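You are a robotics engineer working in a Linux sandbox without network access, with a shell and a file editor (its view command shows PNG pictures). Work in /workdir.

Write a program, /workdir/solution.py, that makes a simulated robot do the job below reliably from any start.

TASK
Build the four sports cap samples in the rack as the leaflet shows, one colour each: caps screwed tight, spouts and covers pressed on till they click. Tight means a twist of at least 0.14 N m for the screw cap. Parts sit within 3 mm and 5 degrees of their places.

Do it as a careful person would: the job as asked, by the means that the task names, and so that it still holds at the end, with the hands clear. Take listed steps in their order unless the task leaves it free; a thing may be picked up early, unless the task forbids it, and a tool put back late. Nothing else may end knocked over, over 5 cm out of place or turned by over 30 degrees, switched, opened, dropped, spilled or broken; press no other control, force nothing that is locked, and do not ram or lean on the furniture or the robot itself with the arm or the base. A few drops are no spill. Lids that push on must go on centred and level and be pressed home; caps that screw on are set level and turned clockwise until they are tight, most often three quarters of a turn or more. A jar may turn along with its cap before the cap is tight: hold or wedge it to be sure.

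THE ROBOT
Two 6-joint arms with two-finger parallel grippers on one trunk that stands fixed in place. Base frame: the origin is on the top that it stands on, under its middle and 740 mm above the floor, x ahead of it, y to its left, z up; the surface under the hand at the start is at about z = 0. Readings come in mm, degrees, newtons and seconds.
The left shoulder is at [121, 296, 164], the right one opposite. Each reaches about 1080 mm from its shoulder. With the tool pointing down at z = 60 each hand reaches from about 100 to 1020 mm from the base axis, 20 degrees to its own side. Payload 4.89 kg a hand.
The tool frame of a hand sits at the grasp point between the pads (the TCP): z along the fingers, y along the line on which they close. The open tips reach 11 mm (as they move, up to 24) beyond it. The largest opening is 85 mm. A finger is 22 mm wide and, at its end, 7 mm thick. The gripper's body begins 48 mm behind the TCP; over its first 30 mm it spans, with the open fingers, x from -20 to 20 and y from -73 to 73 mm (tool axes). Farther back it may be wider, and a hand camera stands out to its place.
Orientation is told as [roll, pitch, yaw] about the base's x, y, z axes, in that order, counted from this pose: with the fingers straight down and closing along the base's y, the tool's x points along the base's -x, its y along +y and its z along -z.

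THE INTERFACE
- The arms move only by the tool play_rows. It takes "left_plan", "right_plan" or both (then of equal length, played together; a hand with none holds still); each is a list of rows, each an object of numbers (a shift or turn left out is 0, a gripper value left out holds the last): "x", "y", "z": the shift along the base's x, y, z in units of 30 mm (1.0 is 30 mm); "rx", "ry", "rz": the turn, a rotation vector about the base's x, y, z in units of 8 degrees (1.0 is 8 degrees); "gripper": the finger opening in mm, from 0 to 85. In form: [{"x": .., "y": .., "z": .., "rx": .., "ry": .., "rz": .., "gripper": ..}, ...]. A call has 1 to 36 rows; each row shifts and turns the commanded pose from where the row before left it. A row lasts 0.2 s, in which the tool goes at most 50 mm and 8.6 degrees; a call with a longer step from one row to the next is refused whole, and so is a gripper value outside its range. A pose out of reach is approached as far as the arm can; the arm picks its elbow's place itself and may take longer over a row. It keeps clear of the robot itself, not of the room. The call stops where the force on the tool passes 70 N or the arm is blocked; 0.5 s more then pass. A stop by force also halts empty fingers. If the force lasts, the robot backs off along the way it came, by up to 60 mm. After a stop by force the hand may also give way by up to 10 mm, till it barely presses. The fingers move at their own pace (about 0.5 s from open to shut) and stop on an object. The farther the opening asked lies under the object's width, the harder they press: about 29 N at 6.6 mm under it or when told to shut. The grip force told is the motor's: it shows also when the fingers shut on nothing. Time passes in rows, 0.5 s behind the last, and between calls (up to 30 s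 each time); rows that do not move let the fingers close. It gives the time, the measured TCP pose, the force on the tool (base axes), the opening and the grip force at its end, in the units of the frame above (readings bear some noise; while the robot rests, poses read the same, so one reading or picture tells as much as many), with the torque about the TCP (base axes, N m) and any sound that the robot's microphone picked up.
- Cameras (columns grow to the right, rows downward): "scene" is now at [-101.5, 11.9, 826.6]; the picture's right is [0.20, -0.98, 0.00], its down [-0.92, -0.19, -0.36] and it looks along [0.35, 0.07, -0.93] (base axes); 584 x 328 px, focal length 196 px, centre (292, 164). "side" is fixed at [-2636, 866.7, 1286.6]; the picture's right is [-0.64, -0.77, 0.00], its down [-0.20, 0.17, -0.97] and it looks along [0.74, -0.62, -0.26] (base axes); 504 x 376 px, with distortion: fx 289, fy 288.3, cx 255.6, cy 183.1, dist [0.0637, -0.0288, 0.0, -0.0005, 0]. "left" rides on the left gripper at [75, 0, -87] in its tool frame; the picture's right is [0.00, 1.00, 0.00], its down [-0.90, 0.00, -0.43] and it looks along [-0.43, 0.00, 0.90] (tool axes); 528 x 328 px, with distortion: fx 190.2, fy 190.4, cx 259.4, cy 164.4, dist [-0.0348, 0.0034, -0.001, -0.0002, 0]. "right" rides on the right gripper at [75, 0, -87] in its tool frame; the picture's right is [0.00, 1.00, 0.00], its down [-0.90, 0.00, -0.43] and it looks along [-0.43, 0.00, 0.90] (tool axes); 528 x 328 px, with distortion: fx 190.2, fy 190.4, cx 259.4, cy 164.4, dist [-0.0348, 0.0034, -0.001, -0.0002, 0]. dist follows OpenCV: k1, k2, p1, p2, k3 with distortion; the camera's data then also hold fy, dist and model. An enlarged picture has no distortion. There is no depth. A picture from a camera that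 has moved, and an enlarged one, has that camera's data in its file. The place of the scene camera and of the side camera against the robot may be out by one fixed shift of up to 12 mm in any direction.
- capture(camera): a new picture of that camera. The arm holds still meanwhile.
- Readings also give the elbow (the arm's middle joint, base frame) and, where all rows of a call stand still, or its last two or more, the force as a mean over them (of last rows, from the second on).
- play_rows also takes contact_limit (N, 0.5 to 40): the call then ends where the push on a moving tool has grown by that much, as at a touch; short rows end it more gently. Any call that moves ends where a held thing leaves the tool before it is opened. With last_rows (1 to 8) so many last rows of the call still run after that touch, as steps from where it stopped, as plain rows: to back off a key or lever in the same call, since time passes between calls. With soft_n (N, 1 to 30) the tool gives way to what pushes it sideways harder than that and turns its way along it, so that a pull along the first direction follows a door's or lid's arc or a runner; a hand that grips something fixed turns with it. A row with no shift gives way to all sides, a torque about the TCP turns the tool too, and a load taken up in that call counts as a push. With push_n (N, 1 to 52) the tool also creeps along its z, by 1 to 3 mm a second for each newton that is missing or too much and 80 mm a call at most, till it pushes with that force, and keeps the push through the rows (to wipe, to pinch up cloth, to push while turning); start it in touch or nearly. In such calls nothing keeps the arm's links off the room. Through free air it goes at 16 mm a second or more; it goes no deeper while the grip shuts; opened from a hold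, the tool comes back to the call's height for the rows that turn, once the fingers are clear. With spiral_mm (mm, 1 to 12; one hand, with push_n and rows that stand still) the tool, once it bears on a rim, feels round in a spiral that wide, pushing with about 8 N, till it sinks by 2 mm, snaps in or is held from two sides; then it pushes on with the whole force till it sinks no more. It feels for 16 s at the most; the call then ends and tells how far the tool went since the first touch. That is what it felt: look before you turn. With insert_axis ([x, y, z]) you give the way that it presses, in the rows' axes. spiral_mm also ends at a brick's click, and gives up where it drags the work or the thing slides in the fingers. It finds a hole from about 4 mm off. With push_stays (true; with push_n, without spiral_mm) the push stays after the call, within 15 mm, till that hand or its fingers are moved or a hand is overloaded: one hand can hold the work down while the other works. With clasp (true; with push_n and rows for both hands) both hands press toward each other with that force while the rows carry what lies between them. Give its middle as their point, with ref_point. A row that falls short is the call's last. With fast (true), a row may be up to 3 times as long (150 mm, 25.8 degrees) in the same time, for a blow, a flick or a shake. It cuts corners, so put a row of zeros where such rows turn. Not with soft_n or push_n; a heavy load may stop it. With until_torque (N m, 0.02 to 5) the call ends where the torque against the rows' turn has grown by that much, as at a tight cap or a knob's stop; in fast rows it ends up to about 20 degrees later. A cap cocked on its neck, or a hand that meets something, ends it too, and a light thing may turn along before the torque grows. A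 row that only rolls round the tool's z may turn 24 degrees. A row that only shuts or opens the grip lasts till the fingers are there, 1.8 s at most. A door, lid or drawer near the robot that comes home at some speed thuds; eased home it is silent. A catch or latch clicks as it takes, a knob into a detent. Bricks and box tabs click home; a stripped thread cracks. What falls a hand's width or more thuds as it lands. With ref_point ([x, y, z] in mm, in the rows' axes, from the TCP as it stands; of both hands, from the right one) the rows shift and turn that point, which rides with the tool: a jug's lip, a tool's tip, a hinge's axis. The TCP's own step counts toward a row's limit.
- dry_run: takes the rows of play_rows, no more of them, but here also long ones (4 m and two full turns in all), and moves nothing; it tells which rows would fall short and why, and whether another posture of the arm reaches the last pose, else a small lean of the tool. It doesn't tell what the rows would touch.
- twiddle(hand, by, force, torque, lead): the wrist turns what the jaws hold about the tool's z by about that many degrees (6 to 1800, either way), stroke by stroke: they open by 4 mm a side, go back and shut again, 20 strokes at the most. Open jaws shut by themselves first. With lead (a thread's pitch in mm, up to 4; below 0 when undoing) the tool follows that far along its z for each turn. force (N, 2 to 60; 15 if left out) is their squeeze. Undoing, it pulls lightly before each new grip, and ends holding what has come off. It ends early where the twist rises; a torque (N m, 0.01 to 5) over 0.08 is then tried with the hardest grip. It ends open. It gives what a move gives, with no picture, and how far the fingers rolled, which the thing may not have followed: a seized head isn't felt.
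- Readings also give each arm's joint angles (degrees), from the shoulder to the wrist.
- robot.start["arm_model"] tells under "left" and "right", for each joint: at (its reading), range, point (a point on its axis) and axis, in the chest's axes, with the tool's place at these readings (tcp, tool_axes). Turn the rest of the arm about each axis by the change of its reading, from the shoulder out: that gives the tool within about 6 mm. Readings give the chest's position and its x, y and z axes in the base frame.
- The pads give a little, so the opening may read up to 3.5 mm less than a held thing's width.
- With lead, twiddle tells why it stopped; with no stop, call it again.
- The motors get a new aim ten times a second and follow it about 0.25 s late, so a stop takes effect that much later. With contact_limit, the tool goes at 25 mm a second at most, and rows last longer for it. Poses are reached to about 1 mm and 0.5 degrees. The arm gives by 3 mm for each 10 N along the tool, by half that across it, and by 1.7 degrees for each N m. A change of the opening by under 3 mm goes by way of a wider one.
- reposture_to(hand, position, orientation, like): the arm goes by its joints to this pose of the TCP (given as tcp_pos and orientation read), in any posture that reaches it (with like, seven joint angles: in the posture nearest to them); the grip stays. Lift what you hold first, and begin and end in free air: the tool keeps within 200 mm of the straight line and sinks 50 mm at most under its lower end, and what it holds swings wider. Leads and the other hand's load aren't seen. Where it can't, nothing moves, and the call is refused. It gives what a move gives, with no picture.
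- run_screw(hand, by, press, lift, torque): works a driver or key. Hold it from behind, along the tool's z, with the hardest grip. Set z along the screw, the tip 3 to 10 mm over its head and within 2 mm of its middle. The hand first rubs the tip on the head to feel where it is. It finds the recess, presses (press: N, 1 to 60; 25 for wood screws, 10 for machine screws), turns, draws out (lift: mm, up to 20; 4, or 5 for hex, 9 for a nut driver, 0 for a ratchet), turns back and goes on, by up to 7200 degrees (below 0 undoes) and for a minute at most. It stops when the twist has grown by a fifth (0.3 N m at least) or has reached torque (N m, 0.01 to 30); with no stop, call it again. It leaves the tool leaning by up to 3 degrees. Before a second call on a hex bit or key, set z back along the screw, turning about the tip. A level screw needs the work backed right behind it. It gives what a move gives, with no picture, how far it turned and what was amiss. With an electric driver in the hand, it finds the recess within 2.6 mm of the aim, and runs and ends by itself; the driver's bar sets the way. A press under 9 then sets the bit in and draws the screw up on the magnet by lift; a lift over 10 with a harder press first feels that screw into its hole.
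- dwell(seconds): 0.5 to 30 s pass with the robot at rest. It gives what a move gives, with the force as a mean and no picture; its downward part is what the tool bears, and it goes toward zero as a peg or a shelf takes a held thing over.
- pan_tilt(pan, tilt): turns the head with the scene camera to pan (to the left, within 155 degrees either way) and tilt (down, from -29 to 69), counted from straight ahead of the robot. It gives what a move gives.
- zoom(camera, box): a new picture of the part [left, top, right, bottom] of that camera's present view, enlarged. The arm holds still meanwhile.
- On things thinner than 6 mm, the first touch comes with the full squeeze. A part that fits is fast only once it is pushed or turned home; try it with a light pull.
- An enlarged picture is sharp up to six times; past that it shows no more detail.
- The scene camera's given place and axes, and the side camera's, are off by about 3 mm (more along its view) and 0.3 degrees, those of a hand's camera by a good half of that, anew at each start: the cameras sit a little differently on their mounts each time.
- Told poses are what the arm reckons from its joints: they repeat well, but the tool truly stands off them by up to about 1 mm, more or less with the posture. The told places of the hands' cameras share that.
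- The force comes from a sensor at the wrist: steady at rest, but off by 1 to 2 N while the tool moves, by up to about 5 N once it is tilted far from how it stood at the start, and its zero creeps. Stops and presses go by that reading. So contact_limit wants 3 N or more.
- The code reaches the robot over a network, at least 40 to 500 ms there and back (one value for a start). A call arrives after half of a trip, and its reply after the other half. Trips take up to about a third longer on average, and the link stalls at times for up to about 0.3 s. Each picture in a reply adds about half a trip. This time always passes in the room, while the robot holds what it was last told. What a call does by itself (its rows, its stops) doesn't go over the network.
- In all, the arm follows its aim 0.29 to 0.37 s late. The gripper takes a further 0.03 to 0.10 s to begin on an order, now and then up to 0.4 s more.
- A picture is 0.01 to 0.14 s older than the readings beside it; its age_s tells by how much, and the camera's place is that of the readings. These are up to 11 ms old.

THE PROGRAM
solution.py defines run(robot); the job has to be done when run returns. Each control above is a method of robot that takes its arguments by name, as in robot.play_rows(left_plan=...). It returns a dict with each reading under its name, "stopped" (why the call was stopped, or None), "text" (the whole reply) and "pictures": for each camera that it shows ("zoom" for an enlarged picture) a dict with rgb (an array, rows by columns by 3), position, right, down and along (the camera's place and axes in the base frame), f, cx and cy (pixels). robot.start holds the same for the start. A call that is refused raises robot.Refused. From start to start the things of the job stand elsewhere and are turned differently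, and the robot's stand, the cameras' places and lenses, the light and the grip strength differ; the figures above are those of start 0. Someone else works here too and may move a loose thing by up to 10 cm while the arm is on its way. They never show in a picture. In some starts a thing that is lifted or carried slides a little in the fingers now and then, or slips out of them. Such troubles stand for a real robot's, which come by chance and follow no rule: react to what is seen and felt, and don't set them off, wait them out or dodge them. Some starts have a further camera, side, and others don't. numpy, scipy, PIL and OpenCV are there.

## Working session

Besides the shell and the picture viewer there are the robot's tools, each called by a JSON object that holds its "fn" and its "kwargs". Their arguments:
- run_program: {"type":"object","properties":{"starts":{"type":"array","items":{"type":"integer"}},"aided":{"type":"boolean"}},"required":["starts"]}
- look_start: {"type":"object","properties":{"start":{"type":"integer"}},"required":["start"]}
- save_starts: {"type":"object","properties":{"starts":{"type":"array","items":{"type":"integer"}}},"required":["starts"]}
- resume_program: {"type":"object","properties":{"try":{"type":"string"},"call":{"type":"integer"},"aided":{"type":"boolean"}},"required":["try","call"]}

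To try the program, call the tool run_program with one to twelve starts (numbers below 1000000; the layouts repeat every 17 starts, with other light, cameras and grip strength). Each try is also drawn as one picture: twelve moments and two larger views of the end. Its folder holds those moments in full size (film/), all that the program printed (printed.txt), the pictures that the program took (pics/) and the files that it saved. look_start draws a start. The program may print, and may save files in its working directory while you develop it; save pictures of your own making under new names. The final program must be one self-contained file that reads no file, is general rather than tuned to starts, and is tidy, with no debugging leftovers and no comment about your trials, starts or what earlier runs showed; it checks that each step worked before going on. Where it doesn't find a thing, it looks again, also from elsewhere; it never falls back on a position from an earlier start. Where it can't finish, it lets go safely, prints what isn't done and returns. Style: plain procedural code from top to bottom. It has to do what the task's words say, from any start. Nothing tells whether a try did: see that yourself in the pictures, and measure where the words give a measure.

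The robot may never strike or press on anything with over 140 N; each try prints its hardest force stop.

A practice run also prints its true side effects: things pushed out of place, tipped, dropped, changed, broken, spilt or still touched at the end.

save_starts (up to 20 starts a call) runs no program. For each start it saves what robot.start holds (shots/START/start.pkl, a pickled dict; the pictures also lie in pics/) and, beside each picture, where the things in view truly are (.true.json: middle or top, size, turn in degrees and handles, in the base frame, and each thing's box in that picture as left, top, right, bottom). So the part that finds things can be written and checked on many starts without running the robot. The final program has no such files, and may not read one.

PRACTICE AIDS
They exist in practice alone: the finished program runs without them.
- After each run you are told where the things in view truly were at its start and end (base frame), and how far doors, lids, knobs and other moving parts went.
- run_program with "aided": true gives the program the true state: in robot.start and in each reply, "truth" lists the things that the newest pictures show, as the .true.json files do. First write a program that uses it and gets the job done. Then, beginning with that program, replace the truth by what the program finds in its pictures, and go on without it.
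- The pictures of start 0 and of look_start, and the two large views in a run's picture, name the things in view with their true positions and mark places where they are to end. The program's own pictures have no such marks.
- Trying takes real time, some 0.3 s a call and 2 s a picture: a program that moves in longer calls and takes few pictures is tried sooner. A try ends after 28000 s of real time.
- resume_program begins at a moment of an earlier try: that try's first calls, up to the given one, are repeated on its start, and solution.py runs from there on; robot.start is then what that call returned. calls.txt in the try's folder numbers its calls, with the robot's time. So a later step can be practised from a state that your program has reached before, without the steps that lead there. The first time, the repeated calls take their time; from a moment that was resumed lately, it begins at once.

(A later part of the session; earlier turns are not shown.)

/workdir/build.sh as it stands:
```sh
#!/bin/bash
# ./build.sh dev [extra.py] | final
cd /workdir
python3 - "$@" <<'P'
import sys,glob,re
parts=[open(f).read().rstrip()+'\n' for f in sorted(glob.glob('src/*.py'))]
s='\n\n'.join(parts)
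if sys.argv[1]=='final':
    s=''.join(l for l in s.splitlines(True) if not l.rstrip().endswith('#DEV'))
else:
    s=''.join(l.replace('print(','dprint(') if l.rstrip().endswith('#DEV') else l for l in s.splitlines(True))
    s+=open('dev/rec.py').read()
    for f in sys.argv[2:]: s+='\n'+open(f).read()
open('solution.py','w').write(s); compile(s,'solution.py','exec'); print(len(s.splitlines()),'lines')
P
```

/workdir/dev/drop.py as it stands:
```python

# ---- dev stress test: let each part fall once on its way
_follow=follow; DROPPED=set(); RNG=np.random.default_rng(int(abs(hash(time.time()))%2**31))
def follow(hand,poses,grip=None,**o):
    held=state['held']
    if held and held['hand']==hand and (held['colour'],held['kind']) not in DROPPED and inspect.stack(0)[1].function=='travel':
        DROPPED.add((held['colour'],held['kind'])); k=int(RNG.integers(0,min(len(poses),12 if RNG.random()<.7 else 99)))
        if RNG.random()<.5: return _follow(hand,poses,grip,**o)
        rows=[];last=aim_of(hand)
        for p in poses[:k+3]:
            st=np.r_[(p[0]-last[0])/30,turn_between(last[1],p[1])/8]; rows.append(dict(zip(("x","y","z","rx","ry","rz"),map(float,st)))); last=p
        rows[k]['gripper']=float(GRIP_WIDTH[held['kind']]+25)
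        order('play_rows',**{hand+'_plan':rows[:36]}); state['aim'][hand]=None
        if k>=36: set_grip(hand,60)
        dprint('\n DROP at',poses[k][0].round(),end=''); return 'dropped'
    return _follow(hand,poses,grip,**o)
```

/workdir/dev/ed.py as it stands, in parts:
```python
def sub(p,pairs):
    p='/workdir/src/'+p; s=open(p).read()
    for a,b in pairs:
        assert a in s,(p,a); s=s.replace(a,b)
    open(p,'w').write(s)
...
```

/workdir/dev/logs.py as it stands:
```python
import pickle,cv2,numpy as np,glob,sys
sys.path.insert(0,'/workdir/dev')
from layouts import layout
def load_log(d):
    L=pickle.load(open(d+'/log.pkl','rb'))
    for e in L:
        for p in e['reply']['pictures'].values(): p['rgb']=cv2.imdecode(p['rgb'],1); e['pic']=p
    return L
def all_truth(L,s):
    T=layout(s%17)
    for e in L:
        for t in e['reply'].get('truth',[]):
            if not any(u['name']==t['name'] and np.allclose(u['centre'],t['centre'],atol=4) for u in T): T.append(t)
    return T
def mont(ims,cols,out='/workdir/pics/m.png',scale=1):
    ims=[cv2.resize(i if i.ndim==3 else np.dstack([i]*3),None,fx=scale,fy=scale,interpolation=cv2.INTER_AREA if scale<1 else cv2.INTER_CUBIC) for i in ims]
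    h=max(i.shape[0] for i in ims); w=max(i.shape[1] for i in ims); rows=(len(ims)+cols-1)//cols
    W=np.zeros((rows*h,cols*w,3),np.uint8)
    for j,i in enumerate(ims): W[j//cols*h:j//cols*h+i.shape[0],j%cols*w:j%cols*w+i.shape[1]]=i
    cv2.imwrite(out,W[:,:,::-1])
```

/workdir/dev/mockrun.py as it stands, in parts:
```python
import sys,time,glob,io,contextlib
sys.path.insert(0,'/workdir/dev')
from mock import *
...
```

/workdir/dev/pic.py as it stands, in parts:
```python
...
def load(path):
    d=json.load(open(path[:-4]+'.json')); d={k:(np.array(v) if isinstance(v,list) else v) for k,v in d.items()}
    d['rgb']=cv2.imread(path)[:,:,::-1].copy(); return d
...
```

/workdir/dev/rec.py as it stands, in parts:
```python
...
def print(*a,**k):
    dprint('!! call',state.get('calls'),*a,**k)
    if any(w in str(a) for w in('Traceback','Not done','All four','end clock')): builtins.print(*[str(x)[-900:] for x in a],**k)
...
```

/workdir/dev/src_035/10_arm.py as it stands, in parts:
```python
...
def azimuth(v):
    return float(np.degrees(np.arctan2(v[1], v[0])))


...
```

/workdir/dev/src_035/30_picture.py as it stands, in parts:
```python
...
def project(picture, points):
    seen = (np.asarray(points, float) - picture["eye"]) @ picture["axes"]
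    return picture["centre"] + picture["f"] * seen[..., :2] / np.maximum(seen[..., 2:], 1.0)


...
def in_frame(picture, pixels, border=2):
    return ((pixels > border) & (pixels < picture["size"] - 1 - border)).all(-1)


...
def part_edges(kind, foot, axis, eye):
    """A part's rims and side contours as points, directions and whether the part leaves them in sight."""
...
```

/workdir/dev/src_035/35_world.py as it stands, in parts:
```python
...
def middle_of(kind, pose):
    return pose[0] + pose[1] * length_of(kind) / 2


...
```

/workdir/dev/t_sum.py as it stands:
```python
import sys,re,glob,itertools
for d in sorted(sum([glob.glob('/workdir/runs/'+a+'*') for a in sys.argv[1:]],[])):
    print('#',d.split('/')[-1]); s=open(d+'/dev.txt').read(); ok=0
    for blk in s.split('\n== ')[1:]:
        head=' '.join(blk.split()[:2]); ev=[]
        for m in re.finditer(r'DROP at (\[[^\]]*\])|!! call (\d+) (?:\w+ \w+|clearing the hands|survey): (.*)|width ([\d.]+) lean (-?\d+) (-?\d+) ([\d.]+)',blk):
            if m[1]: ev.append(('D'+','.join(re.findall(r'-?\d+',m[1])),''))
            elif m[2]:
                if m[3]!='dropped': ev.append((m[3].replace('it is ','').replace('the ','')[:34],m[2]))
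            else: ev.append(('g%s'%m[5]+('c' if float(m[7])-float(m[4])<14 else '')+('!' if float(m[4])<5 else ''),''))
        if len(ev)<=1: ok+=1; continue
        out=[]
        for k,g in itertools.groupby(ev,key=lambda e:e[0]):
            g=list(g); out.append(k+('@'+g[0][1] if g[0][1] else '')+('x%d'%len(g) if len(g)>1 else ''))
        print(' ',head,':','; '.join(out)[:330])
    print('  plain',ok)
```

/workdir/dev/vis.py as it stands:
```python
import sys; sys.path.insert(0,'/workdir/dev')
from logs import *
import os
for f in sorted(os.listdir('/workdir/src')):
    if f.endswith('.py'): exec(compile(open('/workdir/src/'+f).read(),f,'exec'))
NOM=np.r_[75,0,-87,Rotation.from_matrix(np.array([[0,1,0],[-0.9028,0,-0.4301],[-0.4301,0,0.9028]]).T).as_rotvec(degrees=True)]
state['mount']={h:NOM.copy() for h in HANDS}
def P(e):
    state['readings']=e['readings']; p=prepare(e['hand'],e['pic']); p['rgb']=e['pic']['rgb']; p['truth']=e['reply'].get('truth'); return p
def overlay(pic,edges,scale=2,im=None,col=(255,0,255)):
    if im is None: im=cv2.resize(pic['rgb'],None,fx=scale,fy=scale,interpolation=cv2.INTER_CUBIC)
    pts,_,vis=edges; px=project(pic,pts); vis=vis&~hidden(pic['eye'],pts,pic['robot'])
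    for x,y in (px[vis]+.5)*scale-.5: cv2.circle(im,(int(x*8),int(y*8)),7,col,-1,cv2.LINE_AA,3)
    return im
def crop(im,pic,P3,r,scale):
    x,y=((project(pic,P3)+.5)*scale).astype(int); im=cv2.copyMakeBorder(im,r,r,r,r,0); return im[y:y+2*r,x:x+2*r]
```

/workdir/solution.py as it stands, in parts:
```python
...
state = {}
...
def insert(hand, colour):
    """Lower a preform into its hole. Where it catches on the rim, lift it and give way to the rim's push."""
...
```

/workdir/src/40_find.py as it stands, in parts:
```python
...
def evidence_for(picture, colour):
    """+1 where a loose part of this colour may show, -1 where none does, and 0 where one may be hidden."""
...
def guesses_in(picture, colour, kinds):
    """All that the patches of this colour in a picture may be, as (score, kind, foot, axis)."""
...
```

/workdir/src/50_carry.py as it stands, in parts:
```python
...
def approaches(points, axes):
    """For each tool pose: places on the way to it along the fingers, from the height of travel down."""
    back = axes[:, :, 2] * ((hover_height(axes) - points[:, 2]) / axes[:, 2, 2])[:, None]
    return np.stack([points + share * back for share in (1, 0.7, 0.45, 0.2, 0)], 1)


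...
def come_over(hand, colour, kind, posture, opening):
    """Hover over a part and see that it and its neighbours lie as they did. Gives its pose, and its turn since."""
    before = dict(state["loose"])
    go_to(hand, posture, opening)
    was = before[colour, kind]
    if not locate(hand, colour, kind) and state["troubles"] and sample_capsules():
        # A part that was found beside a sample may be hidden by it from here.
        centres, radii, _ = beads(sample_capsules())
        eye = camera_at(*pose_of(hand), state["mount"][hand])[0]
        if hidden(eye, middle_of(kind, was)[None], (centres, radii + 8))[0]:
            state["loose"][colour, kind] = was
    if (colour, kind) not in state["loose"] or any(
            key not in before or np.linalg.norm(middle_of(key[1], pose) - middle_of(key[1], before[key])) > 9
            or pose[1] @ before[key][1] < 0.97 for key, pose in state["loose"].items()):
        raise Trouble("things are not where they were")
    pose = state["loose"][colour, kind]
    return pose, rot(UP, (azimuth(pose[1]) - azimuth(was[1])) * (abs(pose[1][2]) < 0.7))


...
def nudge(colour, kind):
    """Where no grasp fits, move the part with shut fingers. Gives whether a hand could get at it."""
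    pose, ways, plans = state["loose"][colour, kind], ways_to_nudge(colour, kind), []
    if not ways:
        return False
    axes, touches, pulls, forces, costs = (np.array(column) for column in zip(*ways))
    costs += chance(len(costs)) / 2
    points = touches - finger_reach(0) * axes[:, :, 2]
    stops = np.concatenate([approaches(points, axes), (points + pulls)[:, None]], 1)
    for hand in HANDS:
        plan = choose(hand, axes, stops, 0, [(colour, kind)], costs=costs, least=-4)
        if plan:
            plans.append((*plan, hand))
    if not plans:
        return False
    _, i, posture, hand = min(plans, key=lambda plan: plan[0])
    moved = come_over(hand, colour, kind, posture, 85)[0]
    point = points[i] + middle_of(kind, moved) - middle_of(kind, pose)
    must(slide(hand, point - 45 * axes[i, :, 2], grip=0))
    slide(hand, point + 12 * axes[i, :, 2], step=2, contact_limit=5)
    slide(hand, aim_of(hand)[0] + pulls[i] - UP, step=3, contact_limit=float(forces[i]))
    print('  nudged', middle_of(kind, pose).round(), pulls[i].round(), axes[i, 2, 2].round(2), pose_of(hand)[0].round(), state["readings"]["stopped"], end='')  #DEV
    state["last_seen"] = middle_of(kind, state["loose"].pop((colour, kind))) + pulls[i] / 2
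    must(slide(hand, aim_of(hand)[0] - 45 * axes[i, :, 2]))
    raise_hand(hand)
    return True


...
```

View /workdir/pics/m.png

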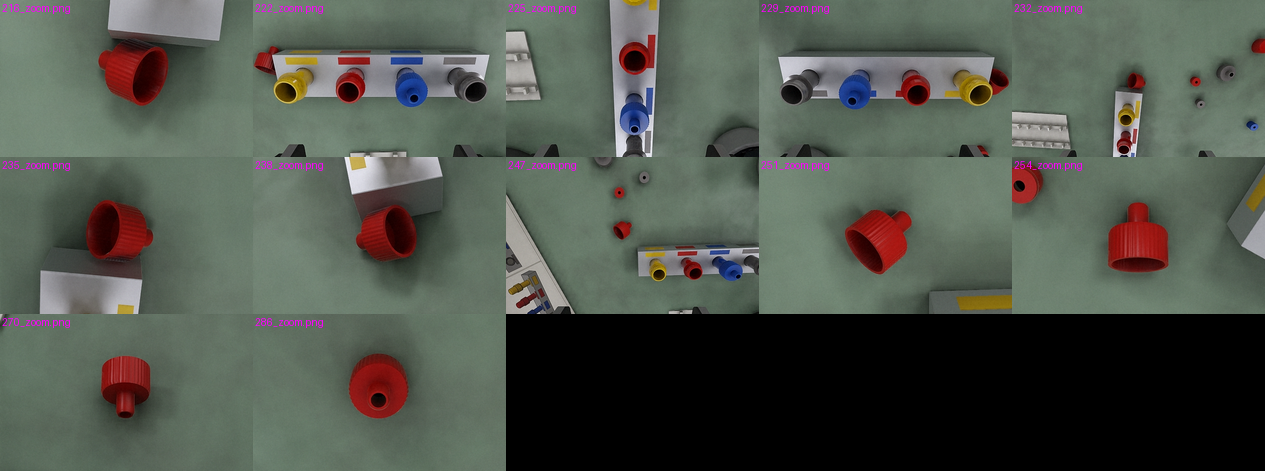

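```bash
cd /workdir && export OMP_NUM_THREADS=1 OPENBLAS_NUM_THREADS=1 && cat > /tmp/e5.py <<'E'
import sys; sys.path.insert(0,'/workdir/dev')
from ed import sub,cut
sub('50_carry.py',[('''    stops = np.concatenate([approaches(points, axes), (points + pulls)[:, None]], 1)
''','''    stops = np.concatenate([approaches(points, axes)] + [(points + pulls * k / 3)[:, None] for k in (1, 2, 3)], 1)
''')])
E
python3 /tmp/e5.py && sed -i 's/if RNG.random()<.5: return/if RNG.random()<.65: return/' dev/drop.py && cat >> dev/drop.py <<'E'
_attempt=attempt
def attempt(*a):
    if state['readings']['clock']>3300: raise RuntimeError('stress test cut off')
    return _attempt(*a)
E
./build.sh dev && timeout 500 python3 dev/mockrun.py 3 2>&1 | tail -2 && ./build.sh dev dev/drop.py && cp -r src dev/src_038
```

```text
1954 lines
All four samples are built.
start 3 clock 723 calls 307 cpu 8 L L L L L 330 324 12 L 336 318 12 L 318 336 12 L 312 336 12 12 L L L L L L L R
1975 lines
```

{"fn": "run_program", "kwargs": {"starts": [408,409,410,412,413,414,416,418,419,420], "aided": true}}

```text
start 408: the program ran to its end; ended at 1146 s after 568 calls; force stops 0; side effects: none; picture: runs/038_start408/film.png
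truly, at the start (base frame, mm): sample rack middle [118.0, 186.0, 21.0], turned -13.0 degrees; preform middle [270.0, 347.0, 24.0], turned -105.0 degrees; preform middle [296.0, 444.0, 24.0], turned -105.0 degrees; preform middle [257.0, 298.0, 24.0], turned -105.0 degrees; preform middle [283.0, 396.0, 24.0], turned -105.0 degrees; screw cap middle [386.0, -98.0, 17.0], turned 77.0 degrees; dust cover middle [272.0, 45.0, 12.0], turned -68.0 degrees; screw cap middle [222.0, -347.0, 17.0], turned -154.0 degrees; spout middle [385.0, 57.0, 9.0], turned -61.0 degrees; dust cover middle [181.0, -78.0, 12.0], turned -126.0 degrees; screw cap middle [257.0, -34.0, 17.0], turned 123.0 degrees; dust cover middle [43.0, -107.0, 12.0], turned -49.0 degrees; screw cap middle [386.0, -232.0, 17.0], turned 17.0 degrees; dust cover middle [104.0, -61.0, 12.0], turned -7.0 degrees; leaflet middle [596.0, 73.0, 133.0], turned -94.0 degrees; preform cradle middle [278.0, 371.0, 12.0], turned -105.0 degrees
truly, at the end (base frame, mm): sample rack middle [111.0, 189.0, 21.0], turned -13.0 degrees; preform middle [15.0, 212.0, 55.0], turned -62.0 degrees; preform middle [79.0, 196.0, 55.0], turned 19.0 degrees; preform middle [144.0, 182.0, 55.0], turned -106.0 degrees; screw cap middle [15.0, 212.0, 102.0], turned -159.0 degrees; dust cover middle [15.0, 212.0, 116.0], turned 6.0 degrees; screw cap middle [79.0, 196.0, 102.0], turned -58.0 degrees; spout middle [79.0, 196.0, 113.0], turned 9.0 degrees; dust cover middle [79.0, 196.0, 116.0], turned 18.0 degrees; screw cap middle [144.0, 182.0, 102.0], turned 41.0 degrees; dust cover middle [144.0, 182.0, 116.0], turned -180.0 degrees; screw cap middle [208.0, 167.0, 102.0], turned 127.0 degrees; dust cover middle [208.0, 167.0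, 116.0], turned -41.0 degrees
All four samples are built.
end clock 1146.1 calls 568 cpu 71

start 409: the program ran to its end; ended at 1087 s after 541 calls; force stops 0; side effects: none; picture: runs/038_start409/film.png
truly, at the start (base frame, mm): sample rack middle [195.0, 134.0, 21.0], turned -17.0 degrees; preform middle [260.0, 346.0, 24.0], turned -105.0 degrees; preform middle [247.0, 297.0, 24.0], turned -105.0 degrees; preform middle [274.0, 395.0, 24.0], turned -105.0 degrees; screw cap middle [315.0, -114.0, 17.0], turned 39.0 degrees; dust cover middle [383.0, -366.0, 12.0], turned 70.0 degrees; screw cap middle [245.0, -120.0, 17.0], turned -65.0 degrees; dust cover middle [495.0, -227.0, 12.0], turned 121.0 degrees; screw cap middle [415.0, 108.0, 17.0], turned -101.0 degrees; spout middle [310.0, -49.0, 9.0], turned -47.0 degrees; dust cover middle [354.0, -182.0, 12.0], turned 133.0 degrees; screw cap middle [292.0, -251.0, 17.0], turned 140.0 degrees; dust cover middle [138.0, -309.0, 12.0], turned 143.0 degrees; leaflet middle [627.0, 67.0, 133.0], turned -92.0 degrees
truly, at the end (base frame, mm): sample rack middle [195.0, 136.0, 21.0], turned -18.0 degrees; preform middle [226.0, 126.0, 55.0], turned -67.0 degrees; preform middle [289.0, 106.0, 55.0], turned 129.0 degrees; screw cap middle [100.0, 167.0, 102.0], turned 159.0 degrees; dust cover middle [100.0, 167.0, 116.0], turned -78.0 degrees; screw cap middle [164.0, 146.0, 102.0], turned 82.0 degrees; dust cover middle [164.0, 146.0, 116.0], turned -19.0 degrees; screw cap middle [226.0, 126.0, 102.0], turned 18.0 degrees; dust cover middle [226.0, 126.0, 116.0], turned 146.0 degrees; screw cap middle [289.0, 106.0, 102.0], turned -89.0 degrees; dust cover middle [289.0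, 106.0, 116.0], turned 145.0 degrees
All four samples are built.
end clock 1087.3 calls 541 cpu 72

start 410: the program ran to its end; ended at 1058 s after 501 calls; force stops 0; side effects: none; picture: runs/038_start410/film.png
truly, at the start (base frame, mm): sample rack middle [255.0, 128.0, 21.0], turned 100.0 degrees; preform middle [260.0, 403.0, 24.0], turned -101.0 degrees; preform middle [278.0, 502.0, 24.0], turned -101.0 degrees; preform middle [251.0, 354.0, 24.0], turned -101.0 degrees; preform middle [269.0, 453.0, 24.0], turned -101.0 degrees; screw cap middle [176.0, -64.0, 17.0], turned -126.0 degrees; spout middle [384.0, -39.0, 9.0], turned -28.0 degrees; dust cover middle [168.0, 130.0, 12.0], turned 54.0 degrees; screw cap middle [342.0, -145.0, 17.0], turned -17.0 degrees; dust cover middle [336.0, 155.0, 12.0], turned 175.0 degrees; screw cap middle [367.0, 94.0, 17.0], turned -154.0 degrees; dust cover middle [193.0, -133.0, 12.0], turned 153.0 degrees; screw cap middle [329.0, -69.0, 17.0], turned -32.0 degrees; spout middle [340.0, 7.0, 9.0], turned 103.0 degrees; dust cover middle [301.0, -270.0, 12.0], turned 119.0 degrees; leaflet middle [573.0, 115.0, 133.0], turned -96.0 degrees
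truly, at the end (base frame, mm): sample rack middle [255.0, 130.0, 21.0], turned 100.0 degrees; preform middle [248.0, 163.0, 55.0], turned 148.0 degrees; preform middle [237.0, 229.0, 55.0], turned 148.0 degrees; screw cap middle [271.0, 33.0, 102.0], turned -6.0 degrees; dust cover middle [271.0, 33.0, 116.0], turned 123.0 degrees; screw cap middle [260.0, 97.0, 102.0], turned 94.0 degrees; dust cover middle [260.0, 97.0, 116.0], turned 115.0 degrees; screw cap middle [249.0, 163.0, 102.0], turned -145.0 degrees; dust cover middle [249.0, 163.0, 116.0], turned -66.0 degrees; screw cap middle [237.0, 229.0, 102.0], turned 105.0 degrees; dust cover middle [237.0, 229.0, 116.0], turned -9.0 degrees
All four samples are built.
end clock 1058.2 calls 501 cpu 67

start 412: the program ran to its end; ended at 1232 s after 615 calls; force stops 0; side effects: none; picture: runs/038_start412/film.png
truly, at the start (base frame, mm): sample rack middle [300.0, 0.0, 21.0], turned -90.0 degrees; preform middle [334.0, 301.0, 24.0], turned -86.0 degrees; preform middle [326.0, 402.0, 24.0], turned -86.0 degrees; preform middle [338.0, 251.0, 24.0], turned -86.0 degrees; preform middle [330.0, 352.0, 24.0], turned -86.0 degrees; dust cover middle [392.0, -36.0, 12.0], turned 179.0 degrees; screw cap middle [162.0, -112.0, 17.0], turned 166.0 degrees; spout middle [106.0, -230.0, 9.0], turned -82.0 degrees; dust cover middle [204.0, -292.0, 12.0], turned 116.0 degrees; screw cap middle [295.0, -269.0, 17.0], turned -122.0 degrees; spout middle [157.0, -52.0, 9.0], turned 97.0 degrees; dust cover middle [220.0, 59.0, 12.0], turned 144.0 degrees; screw cap middle [217.0, -201.0, 17.0], turned 47.0 degrees; spout middle [288.0, -202.0, 9.0], turned 6.0 degrees; dust cover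 middle [350.0, -326.0, 12.0], turned 66.0 degrees; leaflet middle [580.0, 8.0, 133.0], turned -80.0 degrees
truly, at the end (base frame, mm): sample rack middle [300.0, -1.0, 21.0], turned -90.0 degrees; preform middle [301.0, 98.0, 55.0], turned 27.0 degrees; preform middle [300.0, 32.0, 55.0], turned 126.0 degrees; preform middle [299.0, -34.0, 55.0], turned 151.0 degrees; preform middle [299.0, -100.0, 55.0], turned -83.0 degrees; screw cap middle [301.0, 98.0, 102.0], turned 128.0 degrees; dust cover middle [301.0, 98.0, 116.0], turned -109.0 degrees; screw cap middle [300.0, 32.0, 102.0], turned 53.0 degrees; dust cover middle [300.0, 32.0, 116.0], turned -3.0 degrees; screw cap middle [299.0, -34.0, 102.0], turned 84.0 degrees; dust cover middle [299.0, -34.0, 116.0], turned -158.0 degrees; screw cap middle [300.0, -100.0, 102.0], turned -118.0 degrees; dust cover middle [300.0, -100.0, 116.0], turned -49.0 degrees
All four samples are built.
end clock 1231.8 calls 615 cpu 83

start 413: the program ran to its end; ended at 1749 s after 761 calls; force stops 0; side effects: none; picture: runs/038_start413/film.png
truly, at the start (base frame, mm): sample rack middle [287.0, 176.0, 21.0], turned 84.0 degrees; preform middle [278.0, 430.0, 24.0], turned -79.0 degrees; preform middle [259.0, 529.0, 24.0], turned -79.0 degrees; preform middle [288.0, 381.0, 24.0], turned -79.0 degrees; preform middle [269.0, 480.0, 24.0], turned -79.0 degrees; screw cap middle [370.0, 14.0, 17.0], turned 22.0 degrees; spout middle [405.0, -107.0, 9.0], turned 13.0 degrees; screw cap middle [311.0, -171.0, 17.0], turned 163.0 degrees; dust cover middle [345.0, -75.0, 12.0], turned -155.0 degrees; spout middle [305.0, -121.0, 9.0], turned -79.0 degrees; dust cover middle [382.0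, 176.0, 12.0], turned -49.0 degrees; dust cover middle [450.0, 147.0, 12.0], turned -59.0 degrees; leaflet middle [614.0, 228.0, 133.0], turned -85.0 degrees; preform cradle middle [275.0, 456.0, 12.0], turned -79.0 degrees
truly, at the end (base frame, mm): sample rack middle [286.0, 174.0, 21.0], turned 83.0 degrees; preform middle [324.0, 380.0, 20.0], turned -109.0 degrees; preform middle [282.0, 141.0, 55.0], turned 148.0 degrees; preform middle [290.0, 207.0, 55.0], turned 160.0 degrees; preform middle [298.0, 272.0, 55.0], turned -178.0 degrees; screw cap middle [370.0, 14.0, 17.0], turned 22.0 degrees; spout middle [404.0, -108.0, 9.0], turned 11.0 degrees; screw cap middle [282.0, 141.0, 102.0], turned -48.0 degrees; dust cover middle [282.0, 141.0, 116.0], turned 151.0 degrees; screw cap middle [290.0, 207.0, 102.0], turned -48.0 degrees; dust cover middle [290.0, 207.0, 116.0], turned -26.0 degrees; dust cover middle [298.0, 272.0, 116.0], turned -44.0 degrees
Not done: grey preform, grey cap, grey spout, grey cover
end clock 1748.9 calls 761 cpu 277

start 414: the program ran to its end; ended at 1672 s after 795 calls; force stops 0; side effects: none; picture: runs/038_start414/film.png
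truly, at the start (base frame, mm): sample rack middle [413.0, 169.0, 21.0], turned 88.0 degrees; spout middle [296.0, 23.0, 9.0], turned 120.0 degrees; dust cover middle [339.0, -251.0, 12.0], turned -17.0 degrees; screw cap middle [303.0, -160.0, 17.0], turned 132.0 degrees; dust cover middle [361.0, -83.0, 12.0], turned -167.0 degrees; screw cap middle [330.0, 172.0, 17.0], turned -42.0 degrees; dust cover middle [410.0, -468.0, 12.0], turned 54.0 degrees; dust cover middle [383.0, -183.0, 12.0], turned 171.0 degrees; leaflet middle [579.0, -105.0, 133.0], turned -84.0 degrees
truly, at the end (base frame, mm): sample rack middle [413.0, 169.0, 21.0], turned 88.0 degrees; preform middle [411.0, 136.0, 55.0], turned -22.0 degrees; preform middle [414.0, 202.0, 55.0], turned 16.0 degrees; preform middle [416.0, 268.0, 55.0], turned -112.0 degrees; spout middle [408.0, 70.0, 113.0], turned 170.0 degrees; dust cover middle [408.0, 70.0, 116.0], turned 111.0 degrees; screw cap middle [411.0, 136.0, 102.0], turned -85.0 degrees; dust cover middle [411.0, 136.0, 116.0], turned -87.0 degrees; screw cap middle [414.0, 202.0, 102.0], turned 138.0 degrees; dust cover middle [414.0, 202.0, 116.0], turned 28.0 degrees; screw cap middle [416.0, 268.0, 102.0], turned 7.0 degrees; dust cover middle [416.0, 268.0, 116.0], turned 69.0 degrees
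All four samples are built.
end clock 1672.2 calls 795 cpu 93

start 416: the program ran to its end; ended at 1483 s after 729 calls; force stops 0; side effects: none; picture: runs/038_start416/film.png
truly, at the start (base frame, mm): sample rack middle [371.0, 213.0, 21.0], turned -37.0 degrees; preform middle [266.0, 428.0, 24.0], turned -58.0 degrees; preform middle [213.0, 514.0, 24.0], turned -58.0 degrees; preform middle [292.0, 385.0, 24.0], turned -58.0 degrees; preform middle [239.0, 471.0, 24.0], turned -58.0 degrees; screw cap middle [172.0, -171.0, 17.0], turned 93.0 degrees; spout middle [411.0, -146.0, 9.0], turned 24.0 degrees; dust cover middle [214.0, 62.0, 12.0], turned -179.0 degrees; screw cap middle [322.0, -22.0, 17.0], turned 7.0 degrees; dust cover middle [42.0, -112.0, 12.0], turned -148.0 degrees; screw cap middle [188.0, 206.0, 17.0], turned 1.0 degrees; spout middle [273.0, -337.0, 9.0], turned 58.0 degrees; dust cover middle [453.0, 29.0, 12.0], turned -7.0 degrees; screw cap middle [160.0, 79.0, 17.0], turned 112.0 degrees; dust cover middle [347.0, -207.0, 12.0], turned 46.0 degrees; leaflet middle [643.0, 103.0, 133.0], turned -97.0 degrees
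truly, at the end (base frame, mm): sample rack middle [368.0, 216.0, 21.0], turned -37.0 degrees; preform middle [289.0, 275.0, 55.0], turned -1.0 degrees; preform middle [342.0, 236.0, 55.0], turned 50.0 degrees; preform middle [395.0, 195.0, 55.0], turned -175.0 degrees; preform middle [447.0, 156.0, 55.0], turned -61.0 degrees; screw cap middle [289.0, 275.0, 102.0], turned 156.0 degrees; dust cover middle [289.0, 275.0, 116.0], turned -55.0 degrees; screw cap middle [342.0, 236.0, 102.0], turned -122.0 degrees; dust cover middle [342.0, 236.0, 116.0], turned 64.0 degrees; screw cap middle [395.0, 195.0, 102.0], turned -110.0 degrees; dust cover middle [395.0, 195.0, 116.0], turned 67.0 degrees; screw cap middle [447.0, 156.0, 102.0], turned -90.0 degrees; dust cover middle [447.0, 156.0, 116.0], turned -17.0 degrees
All four samples are built.
end clock 1483.1 calls 729 cpu 85

start 418: the program ran to its end; ended at 1593 s after 771 calls; force stops 0; side effects: none; picture: runs/038_start418/film.png
truly, at the start (base frame, mm): sample rack middle [285.0, 14.0, 21.0], turned 86.0 degrees; preform middle [206.0, 258.0, 24.0], turned -101.0 degrees; preform middle [225.0, 357.0, 24.0], turned -101.0 degrees; preform middle [197.0, 209.0, 24.0], turned -101.0 degrees; preform middle [215.0, 308.0, 24.0], turned -101.0 degrees; screw cap middle [567.0, -234.0, 17.0], turned -75.0 degrees; dust cover middle [483.0, -87.0, 12.0], turned 19.0 degrees; spout middle [443.0, 78.0, 9.0], turned 36.0 degrees; dust cover middle [448.0, -264.0, 12.0], turned -157.0 degrees; screw cap middle [370.0, -61.0, 17.0], turned -170.0 degrees; spout middle [384.0, 99.0, 9.0], turned -33.0 degrees; dust cover middle [404.0, 0.0, 12.0], turned 156.0 degrees; screw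 cap middle [191.0, -9.0, 17.0], turned 71.0 degrees; dust cover middle [448.0, -325.0, 12.0], turned -157.0 degrees; leaflet middle [635.0, 90.0, 133.0], turned -88.0 degrees; preform cradle middle [212.0, 283.0, 12.0], turned -101.0 degrees
truly, at the end (base frame, mm): sample rack middle [284.0, 12.0, 21.0], turned 86.0 degrees; preform middle [287.0, 45.0, 55.0], turned -49.0 degrees; preform middle [291.0, 110.0, 55.0], turned 162.0 degrees; screw cap middle [277.0, -87.0, 102.0], turned -56.0 degrees; dust cover middle [277.0, -87.0, 116.0], turned 59.0 degrees; spout middle [281.0, -21.0, 113.0], turned -10.0 degrees; dust cover middle [281.0, -21.0, 116.0], turned 59.0 degrees; screw cap middle [287.0, 45.0, 102.0], turned -69.0 degrees; spout middle [287.0, 45.0, 113.0], turned -118.0 degrees; dust cover middle [287.0, 45.0, 116.0], turned -44.0 degrees; screw cap middle [291.0, 110.0, 102.0], turned -134.0 degrees; dust cover middle [291.0, 110.0, 116.0], turned 162.0 degrees
All four samples are built.
end clock 1592.7 calls 771 cpu 93

start 419: the program ran to its end; ended at 1346 s after 573 calls; force stops 0; side effects: none; picture: runs/038_start419/film.png
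truly, at the start (base frame, mm): sample rack middle [263.0, 267.0, 21.0], turned 3.0 degrees; preform middle [354.0, 437.0, 24.0], turned -56.0 degrees; preform middle [382.0, 395.0, 24.0], turned -56.0 degrees; preform middle [325.0, 479.0, 24.0], turned -56.0 degrees; screw cap middle [19.0, -173.0, 17.0], turned -93.0 degrees; spout middle [191.0, -324.0, 9.0], turned 167.0 degrees; dust cover middle [228.0, 138.0, 12.0], turned -131.0 degrees; screw cap middle [417.0, -112.0, 17.0], turned 115.0 degrees; spout middle [279.0, -133.0, 9.0], turned 125.0 degrees; dust cover middle [302.0, 108.0, 12.0], turned 71.0 degrees; screw cap middle [379.0, 134.0, 17.0], turned -45.0 degrees; dust cover middle [362.0, -232.0, 12.0], turned 129.0 degrees; screw cap middle [71.0, -80.0, 17.0], turned 49.0 degrees; spout middle [376.0, 58.0, 9.0], turned -142.0 degrees; dust cover middle [247.0, -200.0, 12.0], turned -127.0 degrees; preform cradle middle [341.0, 458.0, 12.0], turned -56.0 degrees
truly, at the end (base frame, mm): sample rack middle [263.0, 268.0, 21.0], turned 4.0 degrees; preform middle [164.0, 262.0, 55.0], turned -46.0 degrees; preform middle [230.0, 266.0, 55.0], turned -9.0 degrees; preform middle [296.0, 270.0, 55.0], turned 164.0 degrees; preform middle [362.0, 274.0, 55.0], turned 169.0 degrees; screw cap middle [164.0, 262.0, 102.0], turned 100.0 degrees; dust cover middle [164.0, 262.0, 116.0], turned -128.0 degrees; screw cap middle [230.0, 266.0, 102.0], turned -66.0 degrees; dust cover middle [230.0, 266.0, 116.0], turned 63.0 degrees; screw cap middle [296.0, 270.0, 102.0], turned 124.0 degrees; dust cover middle [296.0, 270.0, 116.0], turned -88.0 degrees; screw cap middle [362.0, 274.0, 102.0], turned 146.0 degrees; spout middle [362.0, 274.0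, 113.0], turned 98.0 degrees; dust cover middle [362.0, 274.0, 116.0], turned 57.0 degrees
All four samples are built.
end clock 1345.8 calls 573 cpu 67

start 420: the program ran to its end; ended at 1341 s after 677 calls; force stops 0; side effects: none; picture: runs/038_start420/film.png
truly, at the start (base frame, mm): sample rack middle [140.0, 130.0, 21.0], turned 169.0 degrees; preform middle [260.0, 314.0, 24.0], turned -62.0 degrees; preform middle [212.0, 404.0, 24.0], turned -62.0 degrees; preform middle [283.0, 270.0, 24.0], turned -62.0 degrees; preform middle [236.0, 359.0, 24.0], turned -62.0 degrees; screw cap middle [311.0, -1.0, 17.0], turned 0.0 degrees; spout middle [331.0, -65.0, 9.0], turned 13.0 degrees; dust cover middle [470.0, 32.0, 12.0], turned -163.0 degrees; screw cap middle [394.0, -100.0, 17.0], turned -48.0 degrees; spout middle [180.0, -57.0, 9.0], turned 137.0 degrees; dust cover middle [381.0, -333.0, 12.0], turned -39.0 degrees; screw cap middle [74.0, -160.0, 17.0], turned 67.0 degrees; spout middle [246.0, -96.0, 9.0], turned 152.0 degrees; dust cover middle [395.0, 10.0, 12.0], turned 7.0 degrees; screw cap middle [87.0, -69.0, 17.0], turned 66.0 degrees; spout middle [209.0, -303.0, 9.0], turned -39.0 degrees
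truly, at the end (base frame, mm): sample rack middle [140.0, 130.0, 21.0], turned 169.0 degrees; preform middle [238.0, 112.0, 55.0], turned 68.0 degrees; preform middle [173.0, 124.0, 55.0], turned 7.0 degrees; preform middle [108.0, 136.0, 55.0], turned -23.0 degrees; preform middle [43.0, 149.0, 55.0], turned 156.0 degrees; screw cap middle [238.0, 112.0, 102.0], turned -118.0 degrees; dust cover middle [238.0, 112.0, 116.0], turned -84.0 degrees; screw cap middle [173.0, 124.0, 102.0], turned 173.0 degrees; dust cover middle [173.0, 124.0, 116.0], turned -178.0 degrees; screw cap middle [108.0, 136.0, 102.0], turned -64.0 degrees; dust cover middle [108.0, 136.0, 116.0], turned 26.0 degrees; screw cap middle [43.0, 148.0, 102.0], turned -135.0 degrees; dust cover middle [43.0, 148.0, 116.0], turned 133.0 degrees
All four samples are built.
end clock 1340.9 calls 677 cpu 99
```

```bash
cd /workdir && ./build.sh final; python3 dev/t_sum.py 038 | sed 's/things are not where they were/moved/g' | cut -c1-260; cat runs/038_*/dev.txt | grep -o "DROP at" | wc -l
```

```text
1907 lines
# 038_start408
  blue cap : g0; D296,-92,407; g0
  grey cap : g0; D316,-62,219; g0
  blue spout : g0; D166,122,200; g0
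  blue cover : g0; D180,-65,183; g0
  plain 12
# 038_start409
  red preform : g50; D250,221,219; g46
  yellow cap : g0; D275,118,181; g125; g-45; g0
  red cover : g0; D330,-65,205; g0
  yellow cover : g15; g0
  plain 12
# 038_start410
  yellow preform : g50; D291,309,197; g47
  blue spout : g0; D240,91,175; g0
  red spout : g-30; D203,-36,178; g0
  red cover : g0; D217,-86,187; g0
  plain 12
# 038_start412
  red preform : g60; D419,183,197; g86; g67
  yellow preform : g50; D420,198,259; g57
  blue cap : g0; D236,-35,183; g0
  red cap : g0; D309,-144,195; g0
  red spout : g0; D295,-54,175; moved@381; g-73c; fingers did not get it@389; g9c; g44; g0
  grey spout : g15; D261,-319,186; g0
  yellow cover : g0; D347,-267,184; g0
  plain 9
# 038_start413
  yellow preform : g50; D375,492,174; g50
  grey preform : g50; stopped in row 7 (left hand): held@119; not to be found@215; moved@233x2; not to be found@328; moved@380; g69; fingers did not get it@388
  yellow cap : g0; D211,-115,215; g0
  red spout : g0; D341,72,199; g-15c; g44; g0
  yellow cover : g0; D429,171,203; g0
  blue cover : g0; D344,-56,179; g45; g0; grey preform, grey cap, grey spout@761
  plain 7
# 038_start414
  yellow preform : g50; D289,264,175; g62
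  red cap : g0; D335,174,184; g-159c; fingers did not get it@171; moved@174; g140c; g45; g0
  yellow cap : g15; g0
  blue cover : g0; D404,118,177; g180c; stopped in row 5 (left hand): held@502; not to be found@629; g-135c; g-45; g0
  red cover : g0; D566,-222,276; g-120c; g-45; g0
  plain 11
# 038_start416
  grey preform : g50; D359,477,170; g52; g57
  blue cap : g0; D350,126,195; g0
  grey cap : g0; D293,14,225; g-95; g45; g0
  grey spout : g0; D417,-114,182; g74; g44; g0
  red spout : g0; stopped in row 17 (left hand): hel@476; g135; g44; g0
  yellow spout : g0; D229,-244,178; g135; g-44; g0
  blue cover : g0; D166,59,229; g0
  yellow cover : g0; D437,-22,208; g0
  plain 8
# 038_start418
  red preform : g50; D289,107,206; g-48; g-47
  grey cap : g0; D261,-94,181; g75; g45; g0
  blue spout : g0; D396,37,186; g0
  red spout : g0; D350,63,217; g-104; g44; g0
  yellow spout : g0; D316,-33,197; g27c; g-44; g0
  red cover : g0; D297,28,178; g75; g45; moved@611x2; g0
  grey cover : g0; D457,-94,194; g0
  yellow cover : g0; D302,94,178; g60; g45; g0
  plain 8
# 038_start419
  red cap : g0; D337,212,193; g0
  grey cap : g-15; g0
  yellow spout : g0; D347,260,176; moved@341; g10c; g-44; g0
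  red spout : g0; D173,84,184; g0
  grey spout : g0x2
  plain 11
# 038_start420
  blue preform : g45; D332,395,176; g50; stopped in row 8 (left hand): held@56; g46; stopped in row 8 (left hand): held@69; g57
  red preform : g-50; D259,296,204; g57
  yellow preform : g50; D336,386,176; g-120; g-46
  blue spout : g0; D166,91,179; g0
  red spout : g0; D143,113,179; g0
  grey spout : g0; D276,80,177; g22c; moved@483; g-44; g0
  yellow spout : g0; D96,-2,235; g15; g0
  yellow cover : g15; g0
  plain 8
52
```

```bash
cd /workdir && export OMP_NUM_THREADS=1 OPENBLAS_NUM_THREADS=1 && cat > dev/t_lost.py <<'E'
# try lo hi colour kind x y z : pictures that have this point in frame, with evidence and best guesses
import sys,copy; sys.path.insert(0,'/workdir/dev')
from vis import *
t,lo,hi,col,kind=sys.argv[1:6]; c=np.array(sys.argv[6:9],float); n=int(sys.argv[9]) if len(sys.argv)>9 else 8
L=pickle.load(open('/workdir/runs/'+t+'/log.pkl','rb')); ims=[]
for e in L:
    if not int(lo)<=e['call']<=int(hi): continue
    state.update(copy.deepcopy(e['state'])); p0=e['reply']['pictures']['zoom']; p=P(dict(e,pic=dict(p0,rgb=cv2.imdecode(p0['rgb'],1))))
    if not in_frame(p,project(p,c),25): continue
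    state['loose'].pop((col,kind),None)
    sc=p['f']/((c-p['eye'])@p['axes'][:,2]); G=sorted([g for g in guesses_in(p,col,[kind]) if np.linalg.norm(middle_of(kind,g[2:])-c)<50],key=lambda g:-g[0])
    tr=[u for u in p['truth'] or [] if np.linalg.norm(u['centre']-c)<25]
    print(e['call'],e['tag'][1:3],'sc %.1f'%sc,[(round(float(g[0]),2),middle_of(kind,g[2:]).round().tolist(),round(azimuth(g[3])),round(np.degrees(np.arcsin(g[3][2])))) for g in G[:2]],[(u['centre'],u['tilt']) for u in tr][:1],'cradle',state['cradle'].round())
    r=int(sc*(80 if kind=='preform' else 40)); ev=np.dstack([(evidence_for(p,col)*127+128).astype(np.uint8)]*3)
    im=p['rgb'].copy()
    if G: overlay(p,part_edges(kind,*G[0][2:],p['eye']),1,im,(0,255,255))
    if len(ims)<2*n: ims+=[cv2.resize(crop(i,p,c,r,1),(200,200)) for i in (im,ev)]
mont(ims,6)
E
python3 dev/t_lost.py 038_start413 119 400 grey preform 324 380 20 9 | cut -c1-230
```

```text
123 ['look', 'search'] sc 1.0 [] [] cradle [274. 455. 280.]
126 ['look', 'search'] sc 1.0 [] [] cradle [274. 455. 280.]
132 ['look', 'search'] sc 1.0 [] [] cradle [274. 455. 280.]
135 ['look', 'locate'] sc 2.0 [(0.73, [296.0, 372.0, 20.0], 11, 9), (0.69, [302.0, 374.0, 28.0], 11, 19)] [] cradle [274. 455. 280.]
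138 ['look', 'search'] sc 0.8 [(1.0, [330.0, 412.0, 15.0], -84, 4), (0.95, [333.0, 413.0, 20.0], -72, 25)] [] cradle [274. 455. 280.]
141 ['look', 'search'] sc 0.9 [] [] cradle [274. 455. 280.]
144 ['look', 'locate'] sc 2.1 [(0.96, [296.0, 371.0, 15.0], 11, -8), (0.89, [300.0, 374.0, 36.0], 11, -1)] [] cradle [274. 455. 280.]
164 ['survey', 'search'] sc 0.9 [] [] cradle [274. 455. 280.]
179 ['survey', 'search'] sc 0.8 [] [] cradle [274. 455. 280.]
182 ['look', 'locate'] sc 1.9 [] [] cradle [274. 455. 280.]
221 ['look', 'search'] sc 1.0 [] [] cradle [274. 455. 280.]
224 ['look', 'locate'] sc 1.8 [(0.93, [295.0, 381.0, 24.0], 10, -7), (0.85, [298.0, 377.0, 14.0], -174, 4)] [] cradle [274. 455. 280.]
227 ['look', 'search'] sc 0.9 [] [] cradle [274. 455. 280.]
230 ['look', 'locate'] sc 1.9 [] [] cradle [274. 455. 280.]
233 ['look', 'locate'] sc 1.9 [] [] cradle [274. 455. 280.]
236 ['look', 'search'] sc 1.0 [] [] cradle [274. 455. 280.]
239 ['look', 'locate'] sc 1.9 [] [] cradle [274. 455. 280.]
242 ['look', 'locate'] sc 2.0 [] [] cradle [274. 455. 280.]
245 ['look', 'search'] sc 1.1 [] [] cradle [274. 455. 280.]
248 ['look', 'search'] sc 0.9 [] [] cradle [274. 455. 280.]
251 ['look', 'search'] sc 0.9 [] [] cradle [274. 455. 280.]
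254 ['look', 'search'] sc 0.9 [] [] cradle [274. 455. 280.]
260 ['look', 'search'] sc 1.2 [] [] cradle [274. 455. 280.]
277 ['survey', 'search'] sc 0.9 [] [] cradle [274. 455. 280.]
292 ['survey', 'search'] sc 0.8 [] [] cradle [274. 455. 280.]
295 ['look', 'locate'] sc 1.9 [(0.94, [312.0, 426.0, 22.0], 25, -13), (0.92, [310.0, 427.0, 14.0], 21, 4)] [] cradle [274. 455. 280.]
333 ['look', 'search'] sc 1.1 [(1.06, [294.0, 370.0, 14.0], 11, 4), (1.01, [294.0, 369.0, 33.0], 11, 3)] [] cradle [274. 455. 280.]
336 ['look', 'locate'] sc 2.0 [(0.85, [299.0, 371.0, 14.0], 12, 4), (0.71, [301.0, 372.0, 25.0], 11, 20)] [] cradle [274. 455. 280.]
340 ['look', 'search'] sc 0.9 [] [] cradle [274. 455. 280.]
343 ['look', 'locate'] sc 1.7 [] [] cradle [274. 455. 280.]
346 ['look', 'locate'] sc 1.7 [] [] cradle [274. 455. 280.]
354 ['look', 'search'] sc 1.0 [] [] cradle [274. 455. 280.]
357 ['look', 'locate'] sc 2.0 [] [] cradle [274. 455. 280.]
360 ['look', 'locate'] sc 1.9 [] [] cradle [274. 455. 280.]
368 ['look', 'search'] sc 1.0 [(1.15, [324.0, 379.0, 23.0], -15, -6), (1.05, [325.0, 377.0, 15.0], -16, -3)] [([324.0, 378.0, 21.0], 99)] cradle [274. 455. 280.]
371 ['look', 'locate'] sc 1.9 [(0.97, [326.0, 380.0, 27.0], -13, 1), (0.95, [326.0, 380.0, 27.0], -14, 0)] [([324.0, 378.0, 21.0], 99)] cradle [274. 455. 280.]
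374 ['look', 'search'] sc 1.0 [(1.35, [325.0, 378.0, 19.0], -16, -11), (1.32, [325.0, 378.0, 17.0], -16, -9)] [([324.0, 378.0, 21.0], 99)] cradle [274. 455. 280.]
377 ['look', 'locate'] sc 1.9 [(1.31, [324.0, 378.0, 21.0], -15, -9), (1.15, [324.0, 379.0, 14.0], -17, 4)] [([324.0, 378.0, 21.0], 99)] cradle [274. 455. 280.]
380 ['look', 'locate'] sc 1.9 [(1.3, [324.0, 379.0, 20.0], -16, -9), (1.22, [324.0, 379.0, 20.0], -16, -9)] [([324.0, 378.0, 21.0], 99)] cradle [274. 455. 280.]
383 ['look', 'locate'] sc 1.9 [(1.31, [324.0, 379.0, 20.0], -16, -9), (1.22, [324.0, 379.0, 20.0], -16, -9)] [([324.0, 378.0, 21.0], 99)] cradle [274. 455. 280.]
399 ['look', 'mount'] sc 1.3 [(1.01, [325.0, 369.0, 32.0], -19, 1), (0.99, [323.0, 380.0, 20.0], -24, 6)] [([324.0, 380.0, 20.0], 99)] cradle [274. 455. 280.]
```

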